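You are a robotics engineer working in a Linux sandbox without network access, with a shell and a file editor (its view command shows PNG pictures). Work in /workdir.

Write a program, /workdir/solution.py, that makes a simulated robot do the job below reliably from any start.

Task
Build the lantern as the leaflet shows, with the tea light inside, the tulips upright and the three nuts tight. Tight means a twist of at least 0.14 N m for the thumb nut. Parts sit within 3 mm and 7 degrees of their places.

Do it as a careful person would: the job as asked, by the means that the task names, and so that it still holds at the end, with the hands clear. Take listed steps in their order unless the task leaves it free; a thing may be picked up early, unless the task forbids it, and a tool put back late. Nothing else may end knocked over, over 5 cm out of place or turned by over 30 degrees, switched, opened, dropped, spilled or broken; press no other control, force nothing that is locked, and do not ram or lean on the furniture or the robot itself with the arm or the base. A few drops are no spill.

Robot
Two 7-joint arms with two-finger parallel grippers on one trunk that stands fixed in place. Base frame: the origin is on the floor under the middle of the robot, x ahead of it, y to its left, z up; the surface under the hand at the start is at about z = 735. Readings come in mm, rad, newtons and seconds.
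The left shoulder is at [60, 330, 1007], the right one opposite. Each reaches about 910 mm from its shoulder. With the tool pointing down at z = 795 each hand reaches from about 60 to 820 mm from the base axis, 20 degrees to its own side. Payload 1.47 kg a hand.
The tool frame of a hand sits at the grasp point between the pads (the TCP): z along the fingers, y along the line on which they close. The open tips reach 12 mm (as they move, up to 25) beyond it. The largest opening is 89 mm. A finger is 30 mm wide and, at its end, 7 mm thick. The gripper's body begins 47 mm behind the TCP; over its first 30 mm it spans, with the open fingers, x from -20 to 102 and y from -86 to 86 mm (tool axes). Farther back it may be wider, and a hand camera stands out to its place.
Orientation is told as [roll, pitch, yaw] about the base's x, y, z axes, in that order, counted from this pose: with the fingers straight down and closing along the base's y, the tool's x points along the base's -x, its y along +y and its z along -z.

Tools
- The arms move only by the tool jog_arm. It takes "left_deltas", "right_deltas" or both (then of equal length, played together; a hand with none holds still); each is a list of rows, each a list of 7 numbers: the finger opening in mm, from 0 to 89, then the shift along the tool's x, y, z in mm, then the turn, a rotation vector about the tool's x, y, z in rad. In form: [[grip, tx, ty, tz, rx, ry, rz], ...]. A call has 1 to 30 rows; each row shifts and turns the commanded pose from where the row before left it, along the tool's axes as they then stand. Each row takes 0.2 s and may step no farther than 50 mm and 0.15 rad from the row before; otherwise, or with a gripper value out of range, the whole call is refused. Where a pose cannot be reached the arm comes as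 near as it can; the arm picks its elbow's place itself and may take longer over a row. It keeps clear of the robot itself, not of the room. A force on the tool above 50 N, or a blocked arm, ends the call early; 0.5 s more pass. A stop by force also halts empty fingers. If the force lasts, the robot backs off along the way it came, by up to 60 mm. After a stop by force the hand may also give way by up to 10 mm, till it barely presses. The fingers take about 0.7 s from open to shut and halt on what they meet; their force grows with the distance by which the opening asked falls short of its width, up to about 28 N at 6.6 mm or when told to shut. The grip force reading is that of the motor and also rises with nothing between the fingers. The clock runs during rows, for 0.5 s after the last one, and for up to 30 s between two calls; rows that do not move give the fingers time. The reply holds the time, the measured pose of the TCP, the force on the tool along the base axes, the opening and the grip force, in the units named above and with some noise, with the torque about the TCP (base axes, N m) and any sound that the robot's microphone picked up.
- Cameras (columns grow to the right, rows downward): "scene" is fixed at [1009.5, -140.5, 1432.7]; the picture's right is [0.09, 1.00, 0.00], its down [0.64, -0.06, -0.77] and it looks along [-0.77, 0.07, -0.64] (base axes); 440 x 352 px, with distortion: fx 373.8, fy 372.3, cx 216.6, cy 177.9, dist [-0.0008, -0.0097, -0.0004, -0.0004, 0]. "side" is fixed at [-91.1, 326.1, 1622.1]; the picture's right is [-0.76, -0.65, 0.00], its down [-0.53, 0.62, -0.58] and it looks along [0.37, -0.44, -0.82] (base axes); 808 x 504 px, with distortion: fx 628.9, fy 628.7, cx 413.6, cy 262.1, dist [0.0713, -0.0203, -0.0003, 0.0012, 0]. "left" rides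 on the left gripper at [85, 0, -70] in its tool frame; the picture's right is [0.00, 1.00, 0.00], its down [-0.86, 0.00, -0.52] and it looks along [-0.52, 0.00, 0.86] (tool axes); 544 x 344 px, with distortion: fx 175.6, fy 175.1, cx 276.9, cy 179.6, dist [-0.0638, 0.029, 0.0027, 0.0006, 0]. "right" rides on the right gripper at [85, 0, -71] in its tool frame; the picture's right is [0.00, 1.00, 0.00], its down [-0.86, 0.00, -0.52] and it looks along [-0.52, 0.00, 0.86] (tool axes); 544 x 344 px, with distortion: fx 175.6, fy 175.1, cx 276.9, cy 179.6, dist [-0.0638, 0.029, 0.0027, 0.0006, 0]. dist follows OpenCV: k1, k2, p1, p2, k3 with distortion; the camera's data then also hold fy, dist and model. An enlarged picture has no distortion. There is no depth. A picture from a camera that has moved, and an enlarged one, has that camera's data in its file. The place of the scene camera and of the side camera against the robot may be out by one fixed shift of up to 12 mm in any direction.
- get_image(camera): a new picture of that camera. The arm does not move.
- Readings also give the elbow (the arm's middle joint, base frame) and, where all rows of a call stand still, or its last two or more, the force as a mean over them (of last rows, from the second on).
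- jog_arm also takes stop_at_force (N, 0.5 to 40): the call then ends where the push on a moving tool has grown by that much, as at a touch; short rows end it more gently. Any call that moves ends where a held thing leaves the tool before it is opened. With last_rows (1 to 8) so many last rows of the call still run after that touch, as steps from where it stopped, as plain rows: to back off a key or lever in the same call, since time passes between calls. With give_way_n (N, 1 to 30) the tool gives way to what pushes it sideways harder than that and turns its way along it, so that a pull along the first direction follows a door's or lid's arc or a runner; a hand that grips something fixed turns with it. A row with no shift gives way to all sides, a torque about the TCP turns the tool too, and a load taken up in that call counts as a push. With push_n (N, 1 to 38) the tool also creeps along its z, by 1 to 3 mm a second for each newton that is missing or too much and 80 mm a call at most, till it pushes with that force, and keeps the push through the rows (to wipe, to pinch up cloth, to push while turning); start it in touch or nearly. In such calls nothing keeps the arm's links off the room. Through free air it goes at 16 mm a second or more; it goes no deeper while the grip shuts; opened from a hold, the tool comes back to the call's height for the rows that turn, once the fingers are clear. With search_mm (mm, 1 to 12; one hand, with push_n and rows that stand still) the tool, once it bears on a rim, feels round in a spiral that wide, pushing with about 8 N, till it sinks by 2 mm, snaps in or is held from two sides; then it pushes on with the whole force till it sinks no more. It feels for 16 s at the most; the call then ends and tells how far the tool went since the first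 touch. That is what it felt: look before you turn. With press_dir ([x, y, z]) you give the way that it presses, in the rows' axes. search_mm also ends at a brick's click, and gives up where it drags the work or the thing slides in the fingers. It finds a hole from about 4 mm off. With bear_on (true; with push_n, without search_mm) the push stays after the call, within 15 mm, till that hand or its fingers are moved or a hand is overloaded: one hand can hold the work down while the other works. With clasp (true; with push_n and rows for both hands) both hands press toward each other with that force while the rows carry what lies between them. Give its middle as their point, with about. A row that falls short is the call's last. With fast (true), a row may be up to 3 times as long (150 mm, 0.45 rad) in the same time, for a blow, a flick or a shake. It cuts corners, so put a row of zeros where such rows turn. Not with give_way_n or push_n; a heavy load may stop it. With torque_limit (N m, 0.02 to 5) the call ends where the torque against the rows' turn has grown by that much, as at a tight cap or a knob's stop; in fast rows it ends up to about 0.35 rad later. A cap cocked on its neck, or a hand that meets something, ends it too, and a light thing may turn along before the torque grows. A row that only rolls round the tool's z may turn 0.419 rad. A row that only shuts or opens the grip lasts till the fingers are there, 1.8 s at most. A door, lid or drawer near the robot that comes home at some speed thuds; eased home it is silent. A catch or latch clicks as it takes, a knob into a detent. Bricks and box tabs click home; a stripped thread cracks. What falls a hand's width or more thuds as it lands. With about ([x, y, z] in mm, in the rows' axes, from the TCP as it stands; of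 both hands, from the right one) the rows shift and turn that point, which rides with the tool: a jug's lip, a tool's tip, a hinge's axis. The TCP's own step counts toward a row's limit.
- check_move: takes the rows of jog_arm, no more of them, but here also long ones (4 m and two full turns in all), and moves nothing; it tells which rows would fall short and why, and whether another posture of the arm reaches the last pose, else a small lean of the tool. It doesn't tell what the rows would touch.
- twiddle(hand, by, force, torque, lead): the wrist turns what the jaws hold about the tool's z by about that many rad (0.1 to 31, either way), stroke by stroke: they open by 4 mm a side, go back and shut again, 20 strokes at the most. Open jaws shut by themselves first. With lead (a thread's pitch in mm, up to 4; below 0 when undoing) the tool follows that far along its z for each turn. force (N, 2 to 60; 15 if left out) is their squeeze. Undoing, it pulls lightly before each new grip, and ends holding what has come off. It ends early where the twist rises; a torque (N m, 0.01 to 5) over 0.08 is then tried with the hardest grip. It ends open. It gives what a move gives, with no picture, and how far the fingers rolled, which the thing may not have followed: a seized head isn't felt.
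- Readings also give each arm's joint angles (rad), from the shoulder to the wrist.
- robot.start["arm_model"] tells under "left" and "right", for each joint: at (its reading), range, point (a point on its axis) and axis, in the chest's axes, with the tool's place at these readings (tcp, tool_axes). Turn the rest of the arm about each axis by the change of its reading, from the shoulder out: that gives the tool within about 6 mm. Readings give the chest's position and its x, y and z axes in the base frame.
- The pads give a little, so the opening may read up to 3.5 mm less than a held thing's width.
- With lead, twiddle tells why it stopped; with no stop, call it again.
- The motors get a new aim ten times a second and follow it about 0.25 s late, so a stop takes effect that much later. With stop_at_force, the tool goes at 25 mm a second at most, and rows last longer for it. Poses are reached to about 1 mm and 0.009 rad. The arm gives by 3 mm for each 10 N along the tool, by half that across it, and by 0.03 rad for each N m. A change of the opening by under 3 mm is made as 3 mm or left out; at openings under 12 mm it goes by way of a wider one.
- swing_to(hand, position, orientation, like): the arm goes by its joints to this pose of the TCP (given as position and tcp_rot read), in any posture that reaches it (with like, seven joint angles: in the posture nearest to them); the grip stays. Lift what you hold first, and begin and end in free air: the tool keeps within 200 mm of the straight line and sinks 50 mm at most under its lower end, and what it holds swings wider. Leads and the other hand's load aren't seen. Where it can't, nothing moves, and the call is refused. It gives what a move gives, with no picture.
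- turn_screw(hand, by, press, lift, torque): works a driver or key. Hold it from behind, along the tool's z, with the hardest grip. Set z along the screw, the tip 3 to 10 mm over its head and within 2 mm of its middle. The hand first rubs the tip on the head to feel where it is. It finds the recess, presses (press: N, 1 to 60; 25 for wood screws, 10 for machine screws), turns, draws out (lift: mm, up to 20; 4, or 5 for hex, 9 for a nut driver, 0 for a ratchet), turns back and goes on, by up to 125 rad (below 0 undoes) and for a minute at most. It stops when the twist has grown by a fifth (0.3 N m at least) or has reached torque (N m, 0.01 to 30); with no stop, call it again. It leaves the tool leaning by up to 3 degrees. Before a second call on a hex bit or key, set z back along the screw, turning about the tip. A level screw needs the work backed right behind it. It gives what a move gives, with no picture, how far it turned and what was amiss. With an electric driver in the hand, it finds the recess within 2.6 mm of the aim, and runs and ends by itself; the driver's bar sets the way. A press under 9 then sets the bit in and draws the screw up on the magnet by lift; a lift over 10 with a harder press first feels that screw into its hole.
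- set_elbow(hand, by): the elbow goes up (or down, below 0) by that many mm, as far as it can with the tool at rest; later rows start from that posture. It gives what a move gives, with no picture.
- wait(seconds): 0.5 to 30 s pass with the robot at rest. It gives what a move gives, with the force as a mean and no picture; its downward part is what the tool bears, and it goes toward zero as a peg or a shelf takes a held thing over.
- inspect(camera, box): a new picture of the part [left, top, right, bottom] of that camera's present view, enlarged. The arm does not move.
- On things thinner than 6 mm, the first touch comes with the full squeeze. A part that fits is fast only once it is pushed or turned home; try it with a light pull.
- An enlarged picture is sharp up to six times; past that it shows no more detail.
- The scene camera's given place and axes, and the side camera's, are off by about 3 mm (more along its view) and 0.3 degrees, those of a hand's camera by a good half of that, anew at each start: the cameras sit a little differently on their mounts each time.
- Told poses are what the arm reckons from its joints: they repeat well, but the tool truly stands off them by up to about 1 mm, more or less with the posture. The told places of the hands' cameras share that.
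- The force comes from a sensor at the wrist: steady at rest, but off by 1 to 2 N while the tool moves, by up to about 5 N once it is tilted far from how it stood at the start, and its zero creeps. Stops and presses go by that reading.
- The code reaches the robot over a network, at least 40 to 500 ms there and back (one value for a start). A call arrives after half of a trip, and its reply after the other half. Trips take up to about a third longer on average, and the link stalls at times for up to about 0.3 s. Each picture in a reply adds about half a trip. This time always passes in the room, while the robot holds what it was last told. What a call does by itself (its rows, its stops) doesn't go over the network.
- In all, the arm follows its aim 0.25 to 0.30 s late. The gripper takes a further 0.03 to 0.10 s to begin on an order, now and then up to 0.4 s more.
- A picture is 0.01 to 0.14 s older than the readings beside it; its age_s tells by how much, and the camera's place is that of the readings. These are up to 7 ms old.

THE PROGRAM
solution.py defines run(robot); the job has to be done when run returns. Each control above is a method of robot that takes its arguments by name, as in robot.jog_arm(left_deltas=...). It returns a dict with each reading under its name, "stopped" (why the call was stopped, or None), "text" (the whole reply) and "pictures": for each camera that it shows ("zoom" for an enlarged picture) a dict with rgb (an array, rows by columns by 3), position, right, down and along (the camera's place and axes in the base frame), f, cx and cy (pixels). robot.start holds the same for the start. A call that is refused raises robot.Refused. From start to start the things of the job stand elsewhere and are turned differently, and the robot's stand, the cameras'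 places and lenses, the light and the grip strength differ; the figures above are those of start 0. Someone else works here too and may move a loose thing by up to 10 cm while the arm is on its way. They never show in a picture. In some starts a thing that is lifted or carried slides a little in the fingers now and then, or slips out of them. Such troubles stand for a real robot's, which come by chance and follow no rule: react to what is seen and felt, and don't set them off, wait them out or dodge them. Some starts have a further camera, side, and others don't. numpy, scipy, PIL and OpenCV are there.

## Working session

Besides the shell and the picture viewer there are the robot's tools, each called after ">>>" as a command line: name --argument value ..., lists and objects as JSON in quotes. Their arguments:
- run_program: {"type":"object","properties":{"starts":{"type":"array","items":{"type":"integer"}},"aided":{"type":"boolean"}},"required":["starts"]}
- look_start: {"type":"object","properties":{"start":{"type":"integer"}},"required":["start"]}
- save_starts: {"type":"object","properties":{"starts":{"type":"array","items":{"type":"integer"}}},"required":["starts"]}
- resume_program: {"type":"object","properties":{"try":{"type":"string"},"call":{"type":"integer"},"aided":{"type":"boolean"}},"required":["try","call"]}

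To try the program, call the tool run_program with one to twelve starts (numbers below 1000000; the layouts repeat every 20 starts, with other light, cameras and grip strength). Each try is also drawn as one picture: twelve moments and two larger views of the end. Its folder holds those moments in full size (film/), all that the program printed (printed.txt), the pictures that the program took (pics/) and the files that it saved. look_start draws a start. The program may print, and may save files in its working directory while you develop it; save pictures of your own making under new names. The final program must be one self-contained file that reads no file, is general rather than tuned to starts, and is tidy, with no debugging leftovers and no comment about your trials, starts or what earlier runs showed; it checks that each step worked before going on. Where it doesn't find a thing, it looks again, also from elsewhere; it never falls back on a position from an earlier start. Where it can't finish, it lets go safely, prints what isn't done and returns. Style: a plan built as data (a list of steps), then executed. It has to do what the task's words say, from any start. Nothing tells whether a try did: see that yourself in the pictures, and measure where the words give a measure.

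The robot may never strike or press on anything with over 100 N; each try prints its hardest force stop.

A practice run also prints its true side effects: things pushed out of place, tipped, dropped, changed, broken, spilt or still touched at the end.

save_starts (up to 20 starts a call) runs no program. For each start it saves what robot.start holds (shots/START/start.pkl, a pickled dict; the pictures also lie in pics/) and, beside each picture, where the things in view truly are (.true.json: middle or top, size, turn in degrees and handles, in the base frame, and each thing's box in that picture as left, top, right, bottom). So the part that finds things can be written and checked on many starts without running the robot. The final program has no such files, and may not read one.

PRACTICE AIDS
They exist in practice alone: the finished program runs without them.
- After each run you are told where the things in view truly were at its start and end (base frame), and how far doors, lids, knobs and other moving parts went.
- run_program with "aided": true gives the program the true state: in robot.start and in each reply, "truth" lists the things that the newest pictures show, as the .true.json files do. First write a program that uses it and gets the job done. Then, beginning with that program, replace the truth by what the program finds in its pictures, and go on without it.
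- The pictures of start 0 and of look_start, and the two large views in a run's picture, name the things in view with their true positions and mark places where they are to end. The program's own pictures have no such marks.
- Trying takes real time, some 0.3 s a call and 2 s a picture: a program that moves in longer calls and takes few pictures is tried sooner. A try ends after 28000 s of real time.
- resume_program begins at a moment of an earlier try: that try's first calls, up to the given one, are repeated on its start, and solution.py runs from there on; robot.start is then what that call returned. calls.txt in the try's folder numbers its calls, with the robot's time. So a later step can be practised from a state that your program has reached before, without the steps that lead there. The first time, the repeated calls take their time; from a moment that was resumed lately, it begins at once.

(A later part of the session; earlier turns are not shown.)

View /tmp/all_scene.png

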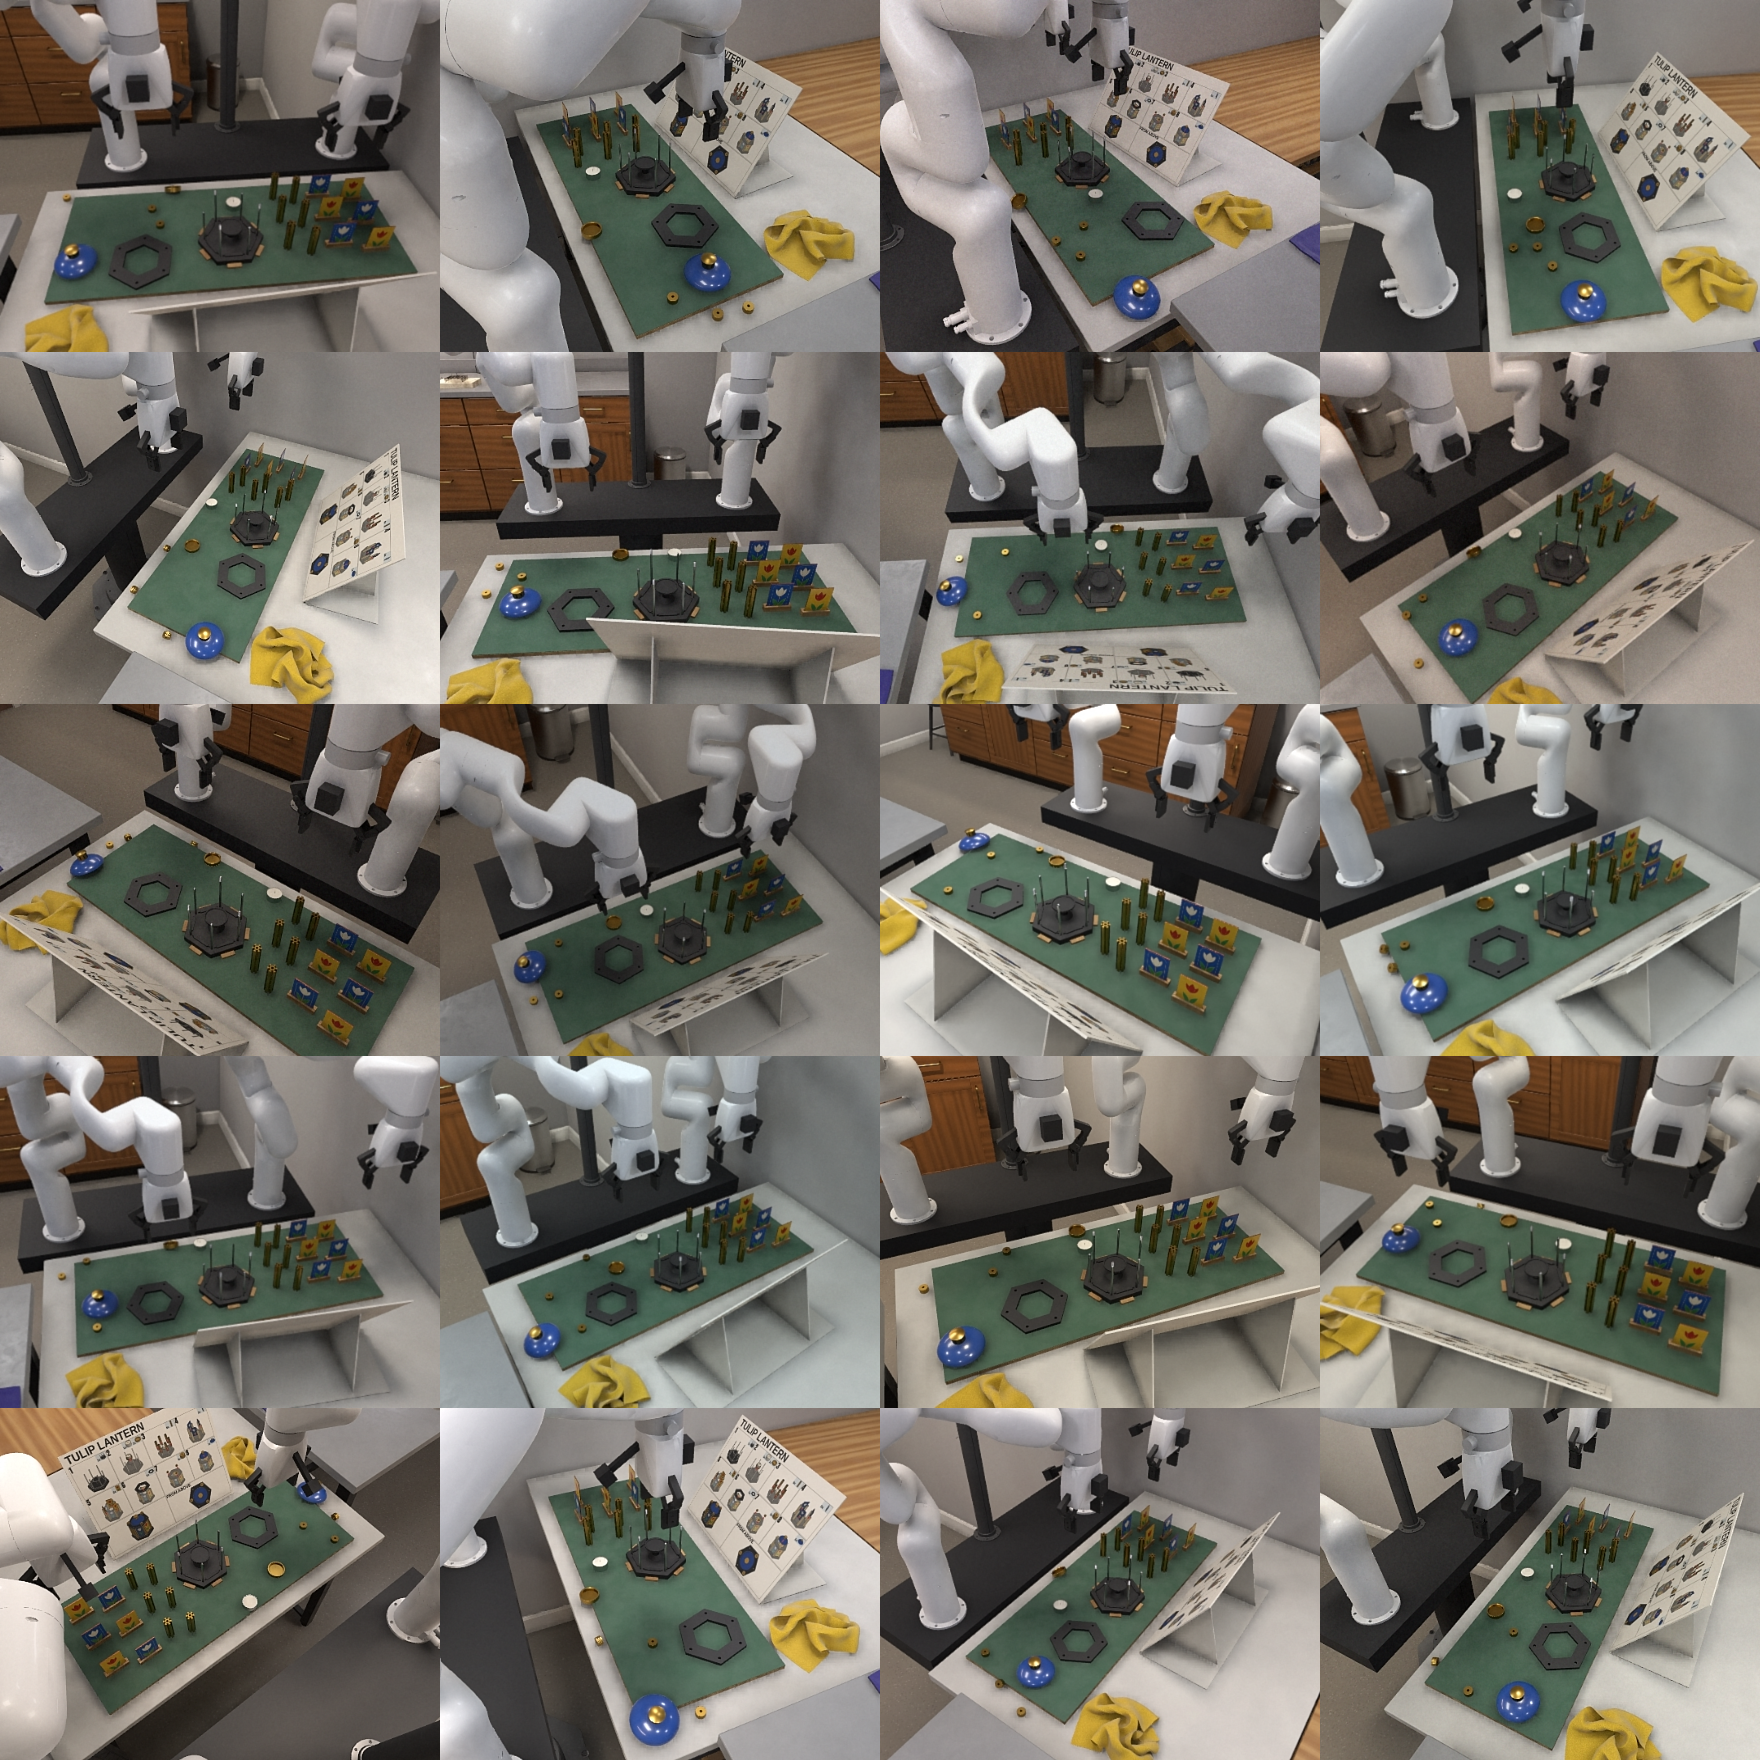

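```bash
mkdir -p /workdir/dev; cd /workdir; cat > dev/lib0.py <<'E'
import numpy as np, cv2, pickle, time
from scipy.spatial.transform import Rotation as Rot
R0=np.diag([-1.,1.,-1.])
def rpy(r=0,p=0,y=0): return Rot.from_euler('xyz',[r,p,y]).as_matrix()@R0
class Arm:
    def __init__(s,robot,name):
        s.robot=robot; s.name=name; s.last=robot.start
        s.p=np.array(robot.start[name+'_position'],float); s.R=rpy(*robot.start[name+'_tcp_rot']); s.g=min(89,robot.start[name+'_width'])
    def rows(s,p,R=None,g=None,step=45,turn=0.14):
        R=s.R if R is None else R; g=s.g if g is None else g; p=np.array(p,float)
        rv=Rot.from_matrix(s.R.T@R).as_rotvec()
        n=int(max(1,np.ceil(np.linalg.norm(p-s.p)/step),np.ceil(np.linalg.norm(rv)/turn)))
        out=[];d=(p-s.p)/n
        for i in range(n):
            out.append([float(g),*map(float,s.R.T@d),*map(float,rv/n)])
            s.R=s.R@Rot.from_rotvec(rv/n).as_matrix()
        s.p=p;s.g=g
        return out
    def go(s,p,R=None,g=None,step=45,still=0,**kw):
        rows=s.rows(p,R,g,step)+[[s.g,0,0,0,0,0,0]]*still
        for i in range(0,len(rows),30):
            r=s.robot.jog_arm(**{s.name+'_deltas':rows[i:i+30]},**kw)
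        s.last=r
        return r
def project(c,P):
    P=np.atleast_2d(np.array(P,float))-c['position']
    x=P@c['right'];y=P@c['down'];z=P@c['along'];x=x/z;y=y/z
    if c.get('dist') is not None:
        k1,k2,p1,p2,k3=c['dist'];r2=x*x+y*y;f=1+k1*r2+k2*r2*r2+k3*r2**3
        x,y=x*f+2*p1*x*y+p2*(r2+2*x*x),y*f+p1*(r2+2*y*y)+2*p2*x*y
    return np.stack([c['f']*x+c['cx'],c.get('fy',c['f'])*y+c['cy']],1)
E
cat dev/lib0.py > solution.py; cat >> solution.py <<'E'
def run(robot):
    L=Arm(robot,'left');R=Arm(robot,'right')
    print([ (t['name'],t.get('centre')) for t in robot.start['truth']] if 'truth' in robot.start else None)
    r=L.go([350,400,1020]); print(r['text']); print(r.keys(), r['pictures'].keys())
    r=R.go([480,-40,1020],rpy(0,-0.3,0)); print(r['text'])
    r=robot.get_image(camera='right'); print(r['text'])
    for box in ([136,60,408,232],[170,80,280,150],[260,80,370,150],[170,130,280,200],[260,130,370,200],[200,170,350,260]):
        r=robot.inspect(camera='right',box=box); print(r['text'],{k:(v if k!='rgb' else v.shape) for k,v in r['pictures']['zoom'].items()})
E
```

```text
(no output)
```

>>> run_program --starts '[0]' --aided true

```text
start 0: the program ran to its end; ended at 5 s after 9 calls; force stops 0; side effects: none; picture: runs/002_start0/film.png
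truly, at the start (base frame, mm): candle cup middle [221.0, -188.0, 752.0], turned -177.0 degrees; tea light middle [303.0, -31.0, 757.0], turned -139.0 degrees; corner post middle [280.0, 78.0, 789.0], turned -90.0 degrees; corner post middle [300.0, 128.0, 789.0], turned -90.0 degrees; corner post middle [365.0, 78.0, 789.0], turned -90.0 degrees; corner post middle [385.0, 128.0, 789.0], turned -90.0 degrees; corner post middle [450.0, 78.0, 789.0], turned -90.0 degrees; corner post middle [470.0, 128.0, 789.0], turned -90.0 degrees; blue tulip panel middle [286.0, 198.0, 786.0], turned -90.0 degrees; yellow tulip panel middle [306.0, 278.0, 786.0], turned -90.0 degrees; blue tulip panel middle [391.0, 278.0, 786.0], turned -90.0 degrees; yellow tulip panel middle [371.0, 198.0, 786.0], turned -90.0 degrees; blue tulip panel middle [456.0, 198.0, 786.0], turned -90.0 degrees; yellow tulip panel middle [476.0, 278.0, 786.0], turned -90.0 degrees; top ring middle [459.0, -259.0, 751.0], turned -5.0 degrees; lantern roof middle [450.0, -404.0, 772.0], turned -103.0 degrees
truly, at the end (base frame, mm): candle cup middle [221.0, -188.0, 752.0], turned -177.0 degrees; tea light middle [303.0, -31.0, 757.0], turned -139.0 degrees; corner post middle [280.0, 78.0, 789.0], turned -90.0 degrees; corner post middle [300.0, 128.0, 789.0], turned -90.0 degrees; corner post middle [365.0, 78.0, 789.0], turned -90.0 degrees; corner post middle [385.0, 128.0, 789.0], turned -90.0 degrees; corner post middle [450.0, 78.0, 789.0], turned -90.0 degrees; corner post middle [470.0, 128.0, 789.0], turned -90.0 degrees; blue tulip panel middle [286.0, 198.0, 786.0], turned -90.0 degrees; yellow tulip panel middle [306.0, 278.0, 786.0], turned -90.0 degrees; blue tulip panel middle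 [391.0, 278.0, 786.0], turned -90.0 degrees; yellow tulip panel middle [371.0, 198.0, 786.0], turned -90.0 degrees; blue tulip panel middle [456.0, 198.0, 786.0], turned -90.0 degrees; yellow tulip panel middle [476.0, 278.0, 786.0], turned -90.0 degrees; top ring middle [459.0, -259.0, 751.0], turned -5.0 degrees; lantern roof middle [450.0, -404.0, 772.0], turned -103.0 degrees
: 88.7
left_grasp_force: 0.1
left_joint angles: [0.649, -0.372, -0.286, 2.239, -0.108, 1.26, -2.726]
left_elbow: [22.1, 377.9, 1298.0]
right_position: [479.8, -40.6, 1019.5]
right_tcp_rot: [-0.003, -0.293, -0.004]
right_force: [0.1, -0.3, 0.6]
right_ft_torque: [0.03, 0.0, 0.02]
right_width: 88.7
right_grasp_force: 0.0
right_joint angles: [1.525, -0.089, -0.824, 2.026, -0.311, 0.972, -2.292]
right_elbow: [99.1, -321.9, 1302.1]
right joints allow a turn about the tool's z of: [5.236, -0.698]
the left forearm leant on something, up to 18 N
chest position: [-0.0, -0.6, 1007.1]
chest axes: [[1.0, 0.0, 0.0], [0.0, 1.0, 0.0006], [0.0, -0.0006, 1.0]]
stops so far: 1
taken
1.92 times; it has an f, cx and cy of its own {'position': array([ 377.6,  -39.5, 1062.2]), 'right': array([ 2.8e-03,  1.0e+00, -5.0e-04]), 'down': array([ 0.6701, -0.0014,  0.7423]), 'along': array([ 0.7423, -0.0024, -0.6701]), 'f': 337.4, 'cx': 282.1, 'cy': 241.4, 'age_s': 0.024, 'rgb': (346, 544, 3)}
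4.66 times; it has an f, cx and cy of its own {'position': array([ 377.5,  -39.6, 1062.2]), 'right': array([ 2.7e-03,  1.0e+00, -3.0e-04]), 'down': array([ 0.6701, -0.0016,  0.7423]), 'along': array([ 0.7423, -0.0022, -0.6701]), 'f': 818.2, 'cx': 523.2, 'cy': 484.5, 'age_s': 0.046, 'rgb': (346, 544, 3)}
4.69 times; it has an f, cx and cy of its own {'position': array([ 377.5,  -39.6, 1062.3]), 'right': array([ 2.7e-03,  1.0e+00, -2.0e-04]), 'down': array([ 0.6701, -0.0017,  0.7422]), 'along': array([ 0.7422, -0.0021, -0.6701]), 'f': 823.6, 'cx': 87.3, 'cy': 485.3, 'age_s': 0.021, 'rgb': (346, 544, 3)}
4.80 times; it has an f, cx and cy of its own {'position': array([ 377.6,  -39.6, 1062.3]), 'right': array([ 2.8e-03,  1.0e+00, -2.0e-04]), 'down': array([ 0.6701, -0.0017,  0.7423]), 'along': array([ 0.7423, -0.0022, -0.6701]), 'f': 842.5, 'cx': 527.8, 'cy': 246.1, 'age_s': 0.038, 'rgb': (346, 544, 3)}
4.82 times; it has an f, cx and cy of its own {'position': array([ 377.6,  -39.6, 1062.3]), 'right': array([ 2.8e-03,  1.0e+00, -2.0e-04]), 'down': array([ 0.6701, -0.0017,  0.7423]), 'along': array([ 0.7423, -0.0022, -0.6701]), 'f': 847.0, 'cx': 83.7, 'cy': 246.1, 'age_s': 0.023, 'rgb': (346, 544, 3)}
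3.56 times; it has an f, cx and cy of its own {'position': array([ 377.6,  -39.6, 1062.3]), 'right': array([ 2.7e-03,  1.0e+00, -2.0e-04]), 'down': array([ 0.6701, -0.0016,  0.7423]), 'along': array([ 0.7423, -0.0022, -0.6701]), 'f': 624.8, 'cx': 279.3, 'cy': 44.2, 'age_s': 0.051, 'rgb': (346, 544, 3)}
```

```bash
cd /workdir; ls -R runs/002_start0 | head -70; cat runs/002_start0/calls.txt | cut -c1-300; sed -n 2,30p runs/002_start0/printed.txt
```

```text
runs/002_start0:
calls.txt
film
film.png
pics
printed.txt
solution.py

runs/002_start0/film:
00_0s.png
01_0s.png
02_0s.png
03_0s.png
04_0s.png
05_0s.png
06_5s.png
07_5s.png
08_5s.png
09_5s.png
10_5s.png
11_5s.png

runs/002_start0/pics:
000_left.json
000_left.png
000_right.json
000_right.png
000_scene.json
000_scene.png
000_side.json
000_side.png
003_right.json
003_right.png
004_zoom.json
004_zoom.png
005_zoom.json
005_zoom.png
006_zoom.json
006_zoom.png
007_zoom.json
007_zoom.png
008_zoom.json
008_zoom.png
009_zoom.json
009_zoom.png
1 1.1 s jog_arm
2 2.8 s jog_arm
3 3.0 s get_image
4 3.2 s inspect
5 3.6 s inspect
6 3.9 s inspect
7 4.1 s inspect
8 4.4 s inspect
9 4.7 s inspect
clock: 1.1
left_position: [414.4, 212.7, 1020.1]
left_tcp_rot: [0.002, 0.0, -0.002]
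left_force: [-0.2, -0.1, -0.1]
left_ft_torque: [0.01, -0.03, 0.0]
left_width: 88.7
left_grasp_force: 0.1
left_joint angles: [0.651, -0.372, -0.284, 2.241, -0.108, 1.26, -2.726]
left_elbow: [22.1, 377.9, 1298.0]
right_position: [412.9, -210.5, 1067.1]
right_tcp_rot: [0.0, 0.0, 0.0]
right_force: [0.0, 0.1, 0.2]
right_ft_torque: [-0.01, 0.0, 0.0]
right_width: 88.7
right_grasp_force: 0.1
right_joint angles: [1.384, -0.581, -0.794, 2.094, -0.405, 1.485, -2.428]
right_elbow: [73.1, -465.0, 1271.9]
left joints allow a turn about the tool's z of: [0.349, -6.283]
the left forearm leant on something, up to 43 N
chest position: [0.3, -0.5, 1007.1]
chest axes: [[1.0, 0.0, -0.0003], [0.0, 1.0, 0.0005], [0.0003, -0.0005, 1.0]]
stops so far: 1
stopped in row 3 (left hand): the arm was blocked (forearm on something outside); the commanded pose is now the measured one
dict_keys(['stopped', 'text', 'clock', 'left_position', 'left_tcp_rot', 'left_force', 'left_ft_torque', 'left_width', 'left_grasp_force', 'left_joint angles', 'left_elbow', 'right_position', 'right_tcp_rot', 'right_force', 'right_ft_torque', 'right_width', 'right_grasp_force', 'right_joint angles', 'right_elbow', "left joints allow a turn about the tool's z of", 'the left forearm leant on something, up to 43 N', 'chest position', 'chest axes', 'stops so far', 'stopped in row 3 (left hand)', 'truth', 'pictures']) dict_keys([])
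clock: 2.8
left_position: [414.8, 213.5, 1020.9]
left_tcp_rot: [0.0, -0.002, 0.0]
left_force: [-0.3, 0.0, -0.1]
left_ft_torque: [0.0, -0.05, 0.0]
```

View /workdir/runs/002_start0/film.png

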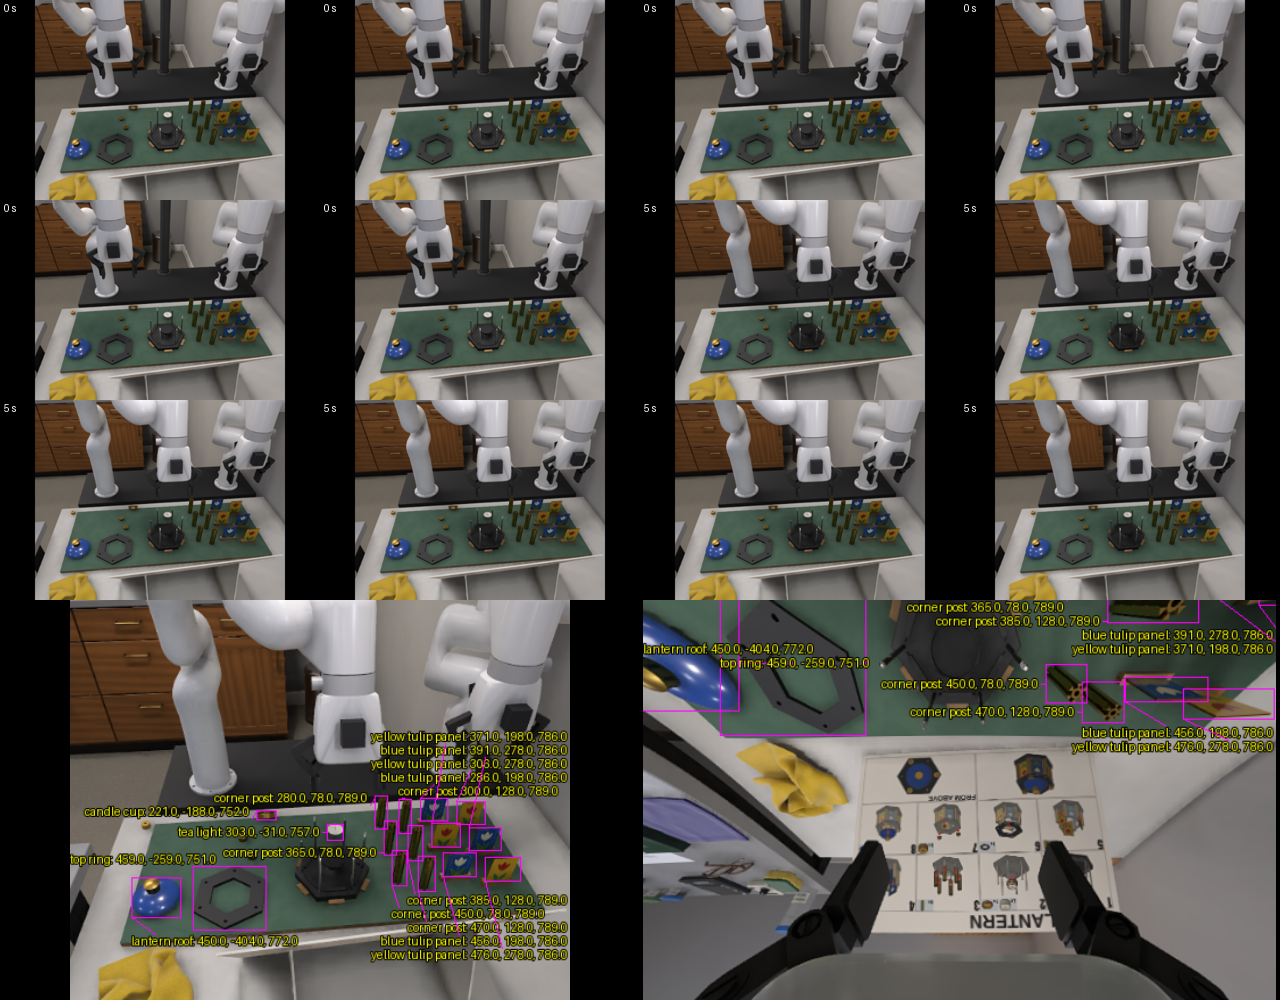

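```bash
cd /workdir; cat >> dev/lib0.py <<'E'
CAMP=np.array([85,0,-70.5])
def camnow(robot,arm):
    c0=robot.start['pictures'][arm.name]; Rs=rpy(*robot.start[arm.name+'_tcp_rot']); ps=np.array(robot.start[arm.name+'_position'])
    M=arm.R@Rs.T
    c=dict(c0); c['position']=arm.p+M@(c0['position']-ps)
    for k in('right','down','along'): c[k]=M@c0[k]
    return c
def zoom(robot,arm,P,z):
    u,v=project(camnow(robot,arm),P)[0]; w=272/z;h=172/z
    u=np.clip(u,w,544-w);v=np.clip(v,h,344-h)
    return robot.inspect(camera=arm.name,box=[int(u-w),int(v-h),int(u+w),int(v+h)])
E
cat dev/lib0.py > solution.py; cat >> solution.py <<'E'
def run(robot):
    R=Arm(robot,'right')
    r=R.go([520,-30,1050],rpy(0,-0.9,0),still=3); print(r['stopped'])
    r=robot.get_image(camera='right')
    for v in (40,95,150):
      for u in (170,250,330,410):
        r=robot.inspect(camera='right',box=[u-55,v-35,u+55,v+35])
E
```

```text
(no output)
```

>>> run_program --starts '[1]'

```text
start 1: the program ran to its end; ended at 5 s after 14 calls; force stops 0; side effects: none; picture: runs/003_start1/film.png
truly, at the start (base frame, mm): candle cup middle [234.0, -27.0, 753.0], turned 178.0 degrees; tea light middle [302.0, 166.0, 757.0], turned -24.0 degrees; corner post middle [280.0, 228.0, 789.0], turned -90.0 degrees; corner post middle [300.0, 278.0, 789.0], turned -90.0 degrees; corner post middle [365.0, 228.0, 789.0], turned -90.0 degrees; corner post middle [385.0, 278.0, 789.0], turned -90.0 degrees; corner post middle [450.0, 228.0, 789.0], turned -90.0 degrees; corner post middle [470.0, 278.0, 789.0], turned -90.0 degrees; blue tulip panel middle [286.0, 348.0, 786.0], turned -90.0 degrees; yellow tulip panel middle [306.0, 428.0, 786.0], turned -90.0 degrees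; blue tulip panel middle [391.0, 428.0, 786.0], turned -90.0 degrees; yellow tulip panel middle [371.0, 348.0, 786.0], turned -90.0 degrees; blue tulip panel middle [456.0, 348.0, 786.0], turned -90.0 degrees; yellow tulip panel middle [476.0, 428.0, 786.0], turned -90.0 degrees; top ring middle [430.0, -97.0, 751.0], turned -90.0 degrees; lantern roof middle [405.0, -237.0, 772.0], turned -90.0 degrees
truly, at the end (base frame, mm): candle cup middle [234.0, -27.0, 753.0], turned 178.0 degrees; tea light middle [302.0, 166.0, 757.0], turned -24.0 degrees; corner post middle [280.0, 228.0, 789.0], turned -90.0 degrees; corner post middle [300.0, 278.0, 789.0], turned -90.0 degrees; corner post middle [365.0, 228.0, 789.0], turned -90.0 degrees; corner post middle [385.0, 278.0, 789.0], turned -90.0 degrees; corner post middle [450.0, 228.0, 789.0], turned -90.0 degrees; corner post middle [470.0, 278.0, 789.0], turned -90.0 degrees; blue tulip panel middle [286.0, 348.0, 786.0], turned -90.0 degrees; yellow tulip panel middle [306.0, 428.0, 786.0], turned -90.0 degrees; blue tulip panel middle [391.0, 428.0, 786.0], turned -90.0 degrees; yellow tulip panel middle [371.0, 348.0, 786.0], turned -90.0 degrees; blue tulip panel middle [456.0, 348.0, 786.0], turned -90.0 degrees; yellow tulip panel middle [476.0, 428.0, 786.0], turned -90.0 degrees; top ring middle [430.0, -97.0, 751.0], turned -90.0 degrees; lantern roof middle [405.0, -237.0, 772.0], turned -90.0 degrees
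None
```

```bash
cd /workdir; cat > dev/mont.py <<'E'
import sys
from PIL import Image
# usage: mont.py out cols rot scale files...
out,cols,rot,sc=sys.argv[1],int(sys.argv[2]),int(sys.argv[3]),float(sys.argv[4])
ims=[Image.open(f).convert('RGB').rotate(rot,expand=True) for f in sys.argv[5:]]
ims=[i.resize((int(i.width*sc),int(i.height*sc)),Image.LANCZOS) for i in ims]
w=max(i.width for i in ims);h=max(i.height for i in ims)
W=Image.new('RGB',(w*cols,h*((len(ims)+cols-1)//cols)))
for k,i in enumerate(ims): W.paste(i,((k%cols)*w,(k//cols)*h))
W.save(out)
E
python3 dev/mont.py /tmp/a.png 4 180 0.8 $(ls runs/003_start1/pics/*zoom.png | sort -r)
```

```text
(no output)
```

View /tmp/a.png

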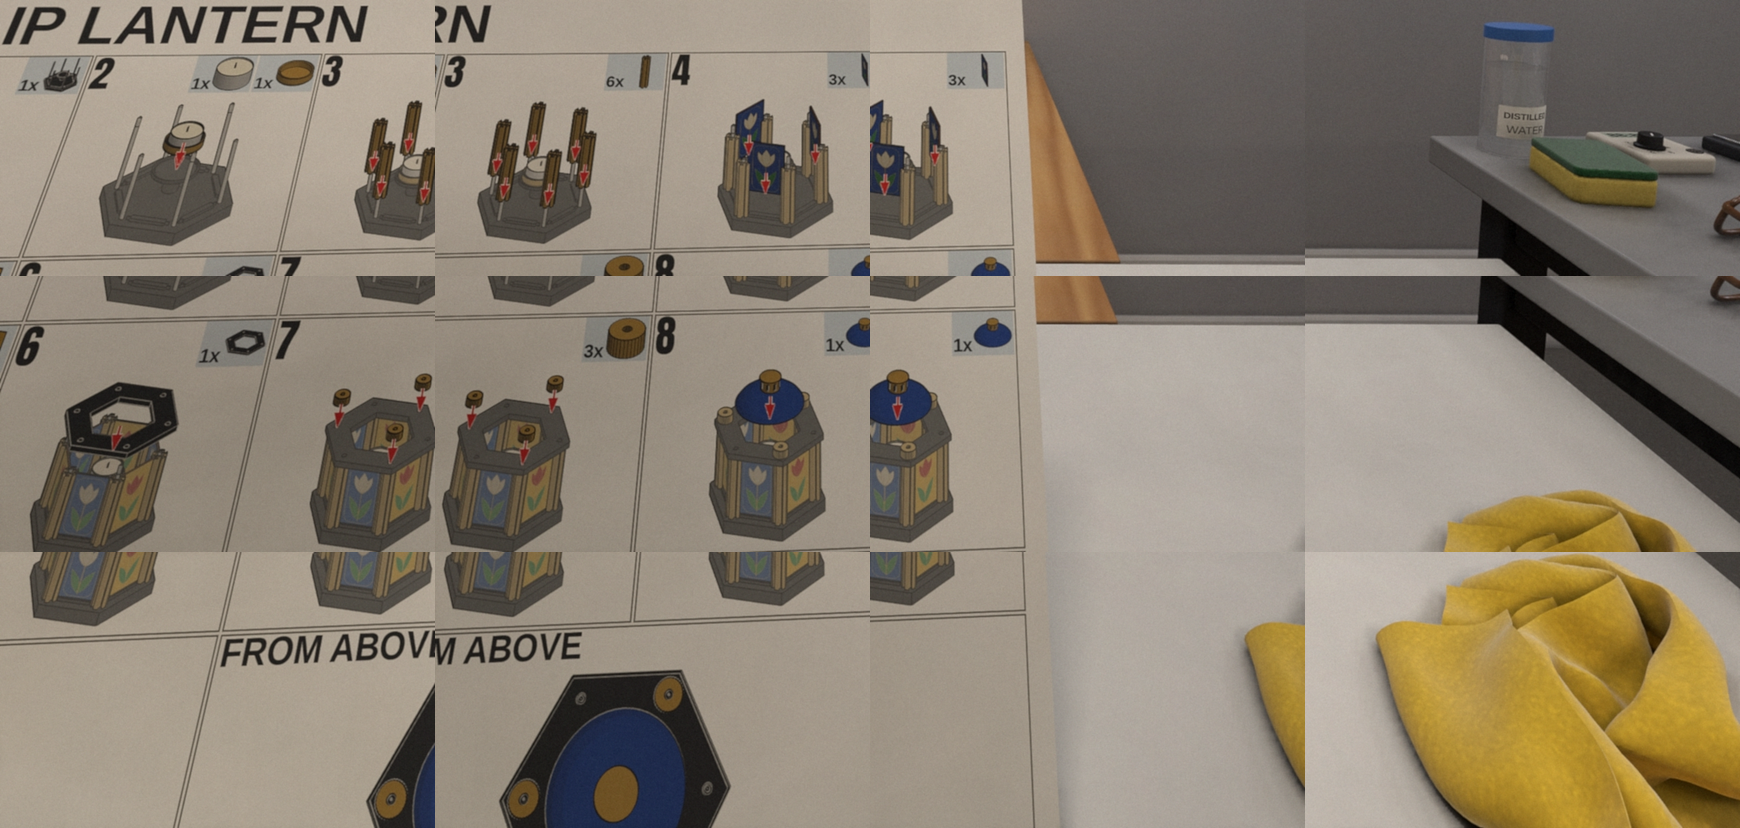

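```bash
cd /workdir; python3 - <<'E'
import pickle,json,glob
for s in range(20):
    d=pickle.load(open(f'shots/{s}/start.pkl','rb'))
    P=[t['centre'] for f in glob.glob(f'shots/{s}/pics/*.true.json') for t in json.load(open(f))['things'] if t['name']=='corner post']
    print(s,min(P)[:2],d['left_position'],d['left_tcp_rot'],d['left_joint angles'],d['right_position'],d['right_joint angles'],list(d['pictures']),d['pictures']['left']['f'],d['pictures']['right']['f'],d['pictures']['left']['rgb'].shape)
E
cat dev/lib0.py > solution.py; cat >> solution.py <<'E'
def run(robot):
    R=Arm(robot,'right');L=Arm(robot,'left')
    r=R.go([400,-300,1050],still=3)
    r=L.go([520,170,1080],rpy(0,-0.9,0),still=3); print(r['stopped'])
    r=robot.inspect(camera='left',box=[150,10,410,175])
    for v in (40,95,150):
      for u in (230,330):
        r=robot.inspect(camera='left',box=[u-55,v-35,u+55,v+35])
    r=L.go([400,260,950],rpy(0,0,0),still=3); print(r['stopped'])
    robot.get_image(camera='left')
    zoom(robot,L,[300,278,831],6)
    zoom(robot,L,[365,228,831],6)
    zoom(robot,L,[470,278,790],4)
    zoom(robot,L,[456,348,790],4)
    zoom(robot,L,[410,100,790],2.5)
    r=L.go([495,100,930],rpy(0,0,0),still=3); print(r['stopped'])
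    robot.get_image(camera='left')
    zoom(robot,L,[410,100,790],2.2)
    r=L.go([330,100,880],rpy(0,0,0),still=3); print(r['stopped'])
    robot.get_image(camera='left')
    zoom(robot,L,[410,100,800],2.5)
    zoom(robot,L,[302,166,757],5)
    zoom(robot,L,[234,-27,753],4)
    r=L.go([400,280,1000],rpy(0,0,0),still=3); print(r['stopped'])
    r=R.go([350,-230,850],still=3)
    robot.get_image(camera='right')
    zoom(robot,R,[405,-237,772],3)
    zoom(robot,R,[430,-97,751],2.5)
    zoom(robot,R,[330,-290,751],5)
E
```

```text
0 [280.0, 78.0] [424.0, 184.5, 1020.7] [0.0, 0.0, 0.0] [0.677, -0.302, -0.262, 2.183, -0.08, 1.25, -2.69] [412.8, -210.2, 1067.4] [1.384, -0.581, -0.794, 2.094, -0.405, 1.485, -2.426] ['scene', 'right', 'left', 'side'] 175.6 175.6 (344, 544, 3)
1 [280.0, 228.0] [392.6, 362.1, 1045.5] [0.002, 0.0, 0.0] [-0.737, -0.578, 0.492, 2.272, 0.264, 1.396, 2.78] [455.7, -79.7, 1001.0] [0.492, -0.024, 0.072, 1.97, 0.002, 1.196, -2.58] ['scene', 'right', 'left', 'side'] 175.6 175.6 (344, 544, 3)
2 [280.0, 128.0] [522.2, 339.2, 997.6] [0.005, 0.0, -0.004] [1.506, 0.517, -1.759, 1.972, 0.52, 1.312, 2.712] [456.7, -76.9, 1036.3] [0.475, -0.03, 0.091, 1.874, 0.003, 1.297, -2.576] ['scene', 'right', 'left', 'side'] 175.6 175.6 (344, 544, 3)
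3 [280.0, 78.0] [429.8, 171.7, 1067.8] [0.0, 0.0, 0.0] [0.686, -0.269, -0.244, 2.023, -0.065, 1.381, -2.677] [368.0, -134.3, 1085.0] [1.044, -0.419, -0.375, 2.079, -0.154, 1.456, -2.428] ['scene', 'right', 'left', 'side'] 175.6 175.6 (344, 544, 3)
4 [430.0, 178.0] [411.3, 267.9, 1045.4] [0.0, 0.0, 0.0] [0.988, -0.545, -0.635, 2.208, -0.318, 1.396, -2.658] [378.6, -99.3, 1064.9] [0.834, -0.297, -0.178, 2.059, -0.052, 1.375, -2.468] ['scene', 'right', 'left', 'side'] 175.6 175.6 (344, 544, 3)
5 [430.0, 178.0] [402.6, 228.2, 1037.8] [0.0, 0.0, 0.0] [0.644, -0.435, -0.291, 2.238, -0.126, 1.323, -2.733] [433.9, -160.8, 993.1] [1.452, -0.372, -0.913, 2.182, -0.312, 1.211, -2.456] ['scene', 'right', 'left', 'side'] 175.6 175.6 (344, 544, 3)
6 [330.0, 178.0] [500.0, 429.1, 1026.4] [0.0, 0.0, 0.0] [-1.607, -0.346, 1.222, 1.963, 0.335, 1.314, 2.648] [461.6, -32.8, 1006.4] [0.431, 0.079, 0.215, 1.836, -0.019, 1.227, -2.491] ['scene', 'right', 'left', 'side'] 175.6 175.6 (344, 544, 3)
7 [430.0, 128.0] [401.4, 230.9, 1067.1] [0.0, 0.0, 0.002] [0.634, -0.44, -0.278, 2.159, -0.119, 1.407, -2.742] [419.1, -196.8, 1074.6] [1.414, -0.531, -0.81, 2.046, -0.377, 1.487, -2.431] ['scene', 'right', 'left', 'side'] 175.6 175.6 (344, 544, 3)
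8 [330.0, 228.0] [375.4, 270.6, 1065.4] [0.0, 0.0, 0.0] [1.389, -0.894, -0.761, 2.211, -0.569, 1.651, -2.34] [389.3, -43.0, 1076.8] [0.641, -0.145, 0.07, 1.883, 0.01, 1.4, -2.435] ['scene', 'right', 'left', 'side'] 175.6 175.6 (344, 544, 3)
9 [280.0, 128.0] [411.7, 211.2, 1033.8] [0.0, 0.0, 0.0] [0.661, -0.382, -0.284, 2.21, -0.108, 1.302, -2.716] [429.6, -170.1, 1061.1] [1.471, -0.443, -0.862, 2.028, -0.337, 1.421, -2.431] ['scene', 'right', 'left', 'side'] 175.6 175.6 (344, 544, 3)
10 [430.0, 78.0] [438.1, 149.6, 1021.0] [0.0, 0.0, 0.002] [0.696, -0.204, -0.23, 2.096, -0.049, 1.244, -2.653] [403.3, -227.5, 1087.1] [1.358, -0.634, -0.756, 2.07, -0.421, 1.564, -2.431] ['scene', 'right', 'left', 'side'] 175.6 175.6 (344, 544, 3)
11 [380.0, 178.0] [371.4, 275.7, 1092.9] [0.0, 0.0, 0.0] [0.944, -0.663, -0.522, 2.166, -0.312, 1.573, -2.623] [377.2, -107.0, 1088.5] [0.99, -0.325, -0.311, 2.005, -0.098, 1.447, -2.436] ['scene', 'right', 'left', 'side'] 175.6 175.6 (344, 544, 3)
12 [280.0, 228.0] [463.3, 467.1, 1069.5] [0.0, 0.0, 0.0] [-1.548, -0.4, 1.011, 1.929, 0.339, 1.442, 2.52] [460.6, -46.1, 1009.3] [0.51, 0.049, 0.108, 1.862, -0.005, 1.232, -2.52] ['scene', 'right', 'left', 'side'] 175.6 175.6 (344, 544, 3)
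13 [330.0, 128.0] [419.7, 195.5, 1049.4] [0.0, 0.0, 0.0] [0.894, -0.365, -0.45, 2.128, -0.161, 1.347, -2.635] [449.0, -110.6, 1054.9] [0.602, -0.112, -0.084, 1.911, -0.01, 1.344, -2.623] ['scene', 'right', 'left', 'side'] 175.6 175.6 (344, 544, 3)
14 [380.0, 228.0] [489.8, 449.8, 996.4] [0.0, 0.0, 0.0] [-0.599, -0.101, 0.314, 2.063, 0.033, 1.175, 2.841] [462.2, -24.5, 1048.7] [0.473, 0.089, 0.187, 1.703, -0.016, 1.351, -2.478] ['scene', 'right', 'left', 'side'] 175.6 175.6 (344, 544, 3)
15 [330.0, 78.0] [437.1, 151.4, 1058.1] [0.0, 0.0, 0.0] [0.703, -0.216, -0.232, 2.0, -0.051, 1.353, -2.656] [489.1, -281.3, 1003.7] [1.321, -0.349, -1.077, 2.086, -0.321, 1.243, -2.763] ['scene', 'right', 'left', 'side'] 175.6 175.6 (344, 544, 3)
16 [380.0, 128.0] [492.4, 295.5, 1024.7] [0.0, -0.002, 0.002] [1.319, -0.367, -1.08, 2.026, -0.333, 1.307, -2.782] [437.5, -151.2, 1021.1] [1.454, -0.344, -0.887, 2.094, -0.276, 1.281, -2.464] ['scene', 'right', 'left', 'side'] 175.6 175.6 (344, 544, 3)
17 [380.0, 228.0] [466.8, 421.0, 1087.5] [0.0, 0.0, -0.002] [-1.478, -0.463, 0.993, 1.897, 0.384, 1.513, 2.581] [456.5, -75.0, 1042.8] [0.501, -0.028, 0.07, 1.854, 0.002, 1.316, -2.574] ['scene', 'right', 'left', 'side'] 175.6 175.6 (344, 544, 3)
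18 [280.0, 128.0] [412.6, 209.0, 1061.9] [-0.004, 0.0, 0.002] [0.894, -0.41, -0.457, 2.124, -0.178, 1.391, -2.639] [378.9, -99.6, 1066.9] [0.834, -0.297, -0.178, 2.053, -0.052, 1.381, -2.468] ['scene', 'right', 'left', 'side'] 175.6 175.6 (344, 544, 3)
19 [380.0, 78.0] [439.7, 144.3, 1049.2] [0.0, 0.0, 0.002] [0.705, -0.197, -0.227, 2.009, -0.045, 1.325, -2.646] [407.4, -220.5, 1075.4] [1.36, -0.614, -0.77, 2.094, -0.414, 1.517, -2.429] ['scene', 'right', 'left', 'side'] 175.6 175.6 (344, 544, 3)
```

>>> run_program --starts '[1]' --aided true

```text
start 1: the program ran to its end; ended at 20 s after 30 calls; force stops 0; side effects: none; picture: runs/004_start1/film.png
truly, at the start (base frame, mm): candle cup middle [234.0, -27.0, 753.0], turned 178.0 degrees; tea light middle [302.0, 166.0, 757.0], turned -24.0 degrees; corner post middle [280.0, 228.0, 789.0], turned -90.0 degrees; corner post middle [300.0, 278.0, 789.0], turned -90.0 degrees; corner post middle [365.0, 228.0, 789.0], turned -90.0 degrees; corner post middle [385.0, 278.0, 789.0], turned -90.0 degrees; corner post middle [450.0, 228.0, 789.0], turned -90.0 degrees; corner post middle [470.0, 278.0, 789.0], turned -90.0 degrees; blue tulip panel middle [286.0, 348.0, 786.0], turned -90.0 degrees; yellow tulip panel middle [306.0, 428.0, 786.0], turned -90.0 degrees; blue tulip panel middle [391.0, 428.0, 786.0], turned -90.0 degrees; yellow tulip panel middle [371.0, 348.0, 786.0], turned -90.0 degrees; blue tulip panel middle [456.0, 348.0, 786.0], turned -90.0 degrees; yellow tulip panel middle [476.0, 428.0, 786.0], turned -90.0 degrees; top ring middle [430.0, -97.0, 751.0], turned -90.0 degrees; lantern roof middle [405.0, -237.0, 772.0], turned -90.0 degrees
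truly, at the end (base frame, mm): candle cup middle [234.0, -27.0, 753.0], turned 178.0 degrees; tea light middle [302.0, 166.0, 757.0], turned -24.0 degrees; corner post middle [280.0, 228.0, 789.0], turned -90.0 degrees; corner post middle [300.0, 278.0, 789.0], turned -90.0 degrees; corner post middle [365.0, 228.0, 789.0], turned -90.0 degrees; corner post middle [385.0, 278.0, 789.0], turned -90.0 degrees; corner post middle [450.0, 228.0, 789.0], turned -90.0 degrees; corner post middle [470.0, 278.0, 789.0], turned -90.0 degrees; blue tulip panel middle [286.0, 348.0, 786.0], turned -90.0 degrees; yellow tulip panel middle [306.0, 428.0, 786.0], turned -90.0 degrees; blue tulip panel middle [391.0, 428.0, 786.0], turned -90.0 degrees; yellow tulip panel middle [371.0, 348.0, 786.0], turned -90.0 degrees; blue tulip panel middle [456.0, 348.0, 786.0], turned -90.0 degrees; yellow tulip panel middle [476.0, 428.0, 786.0], turned -90.0 degrees; top ring middle [430.0, -97.0, 751.0], turned -90.0 degrees; lantern roof middle [405.0, -237.0, 772.0], turned -90.0 degrees
None
None
None
None
None
```

```bash
cd /workdir; P=runs/004_start1/pics; ls $P | grep png | tr '\n' ' '; python3 dev/mont.py /tmp/a.png 2 180 1 $P/009_zoom.png $P/008_zoom.png $P/007_zoom.png $P/006_zoom.png $P/005_zoom.png $P/004_zoom.png;  python3 dev/mont.py /tmp/b.png 3 0 1 $(ls $P/01*.png $P/02*.png $P/03*.png)
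```

```text
000_left.png 000_right.png 000_scene.png 000_side.png 003_zoom.png 005_zoom.png 006_zoom.png 007_zoom.png 008_zoom.png 009_zoom.png 010_zoom.png 012_left.png 013_zoom.png 014_zoom.png 015_zoom.png 016_zoom.png 017_zoom.png 020_left.png 021_zoom.png 023_left.png 024_zoom.png 025_zoom.png 026_zoom.png 030_right.png 031_zoom.png 032_zoom.png 033_zoom.png Traceback (most recent call last):
  File "/workdir/dev/mont.py", line 5, in <module>
    ims=[Image.open(f).convert('RGB').rotate(rot,expand=True) for f in sys.argv[5:]]
         ~~~~~~~~~~^^^
    fp = builtins.open(filename, "rb")
FileNotFoundError: [Errno 2] No such file or directory: 'runs/004_start1/pics/004_zoom.png'
```

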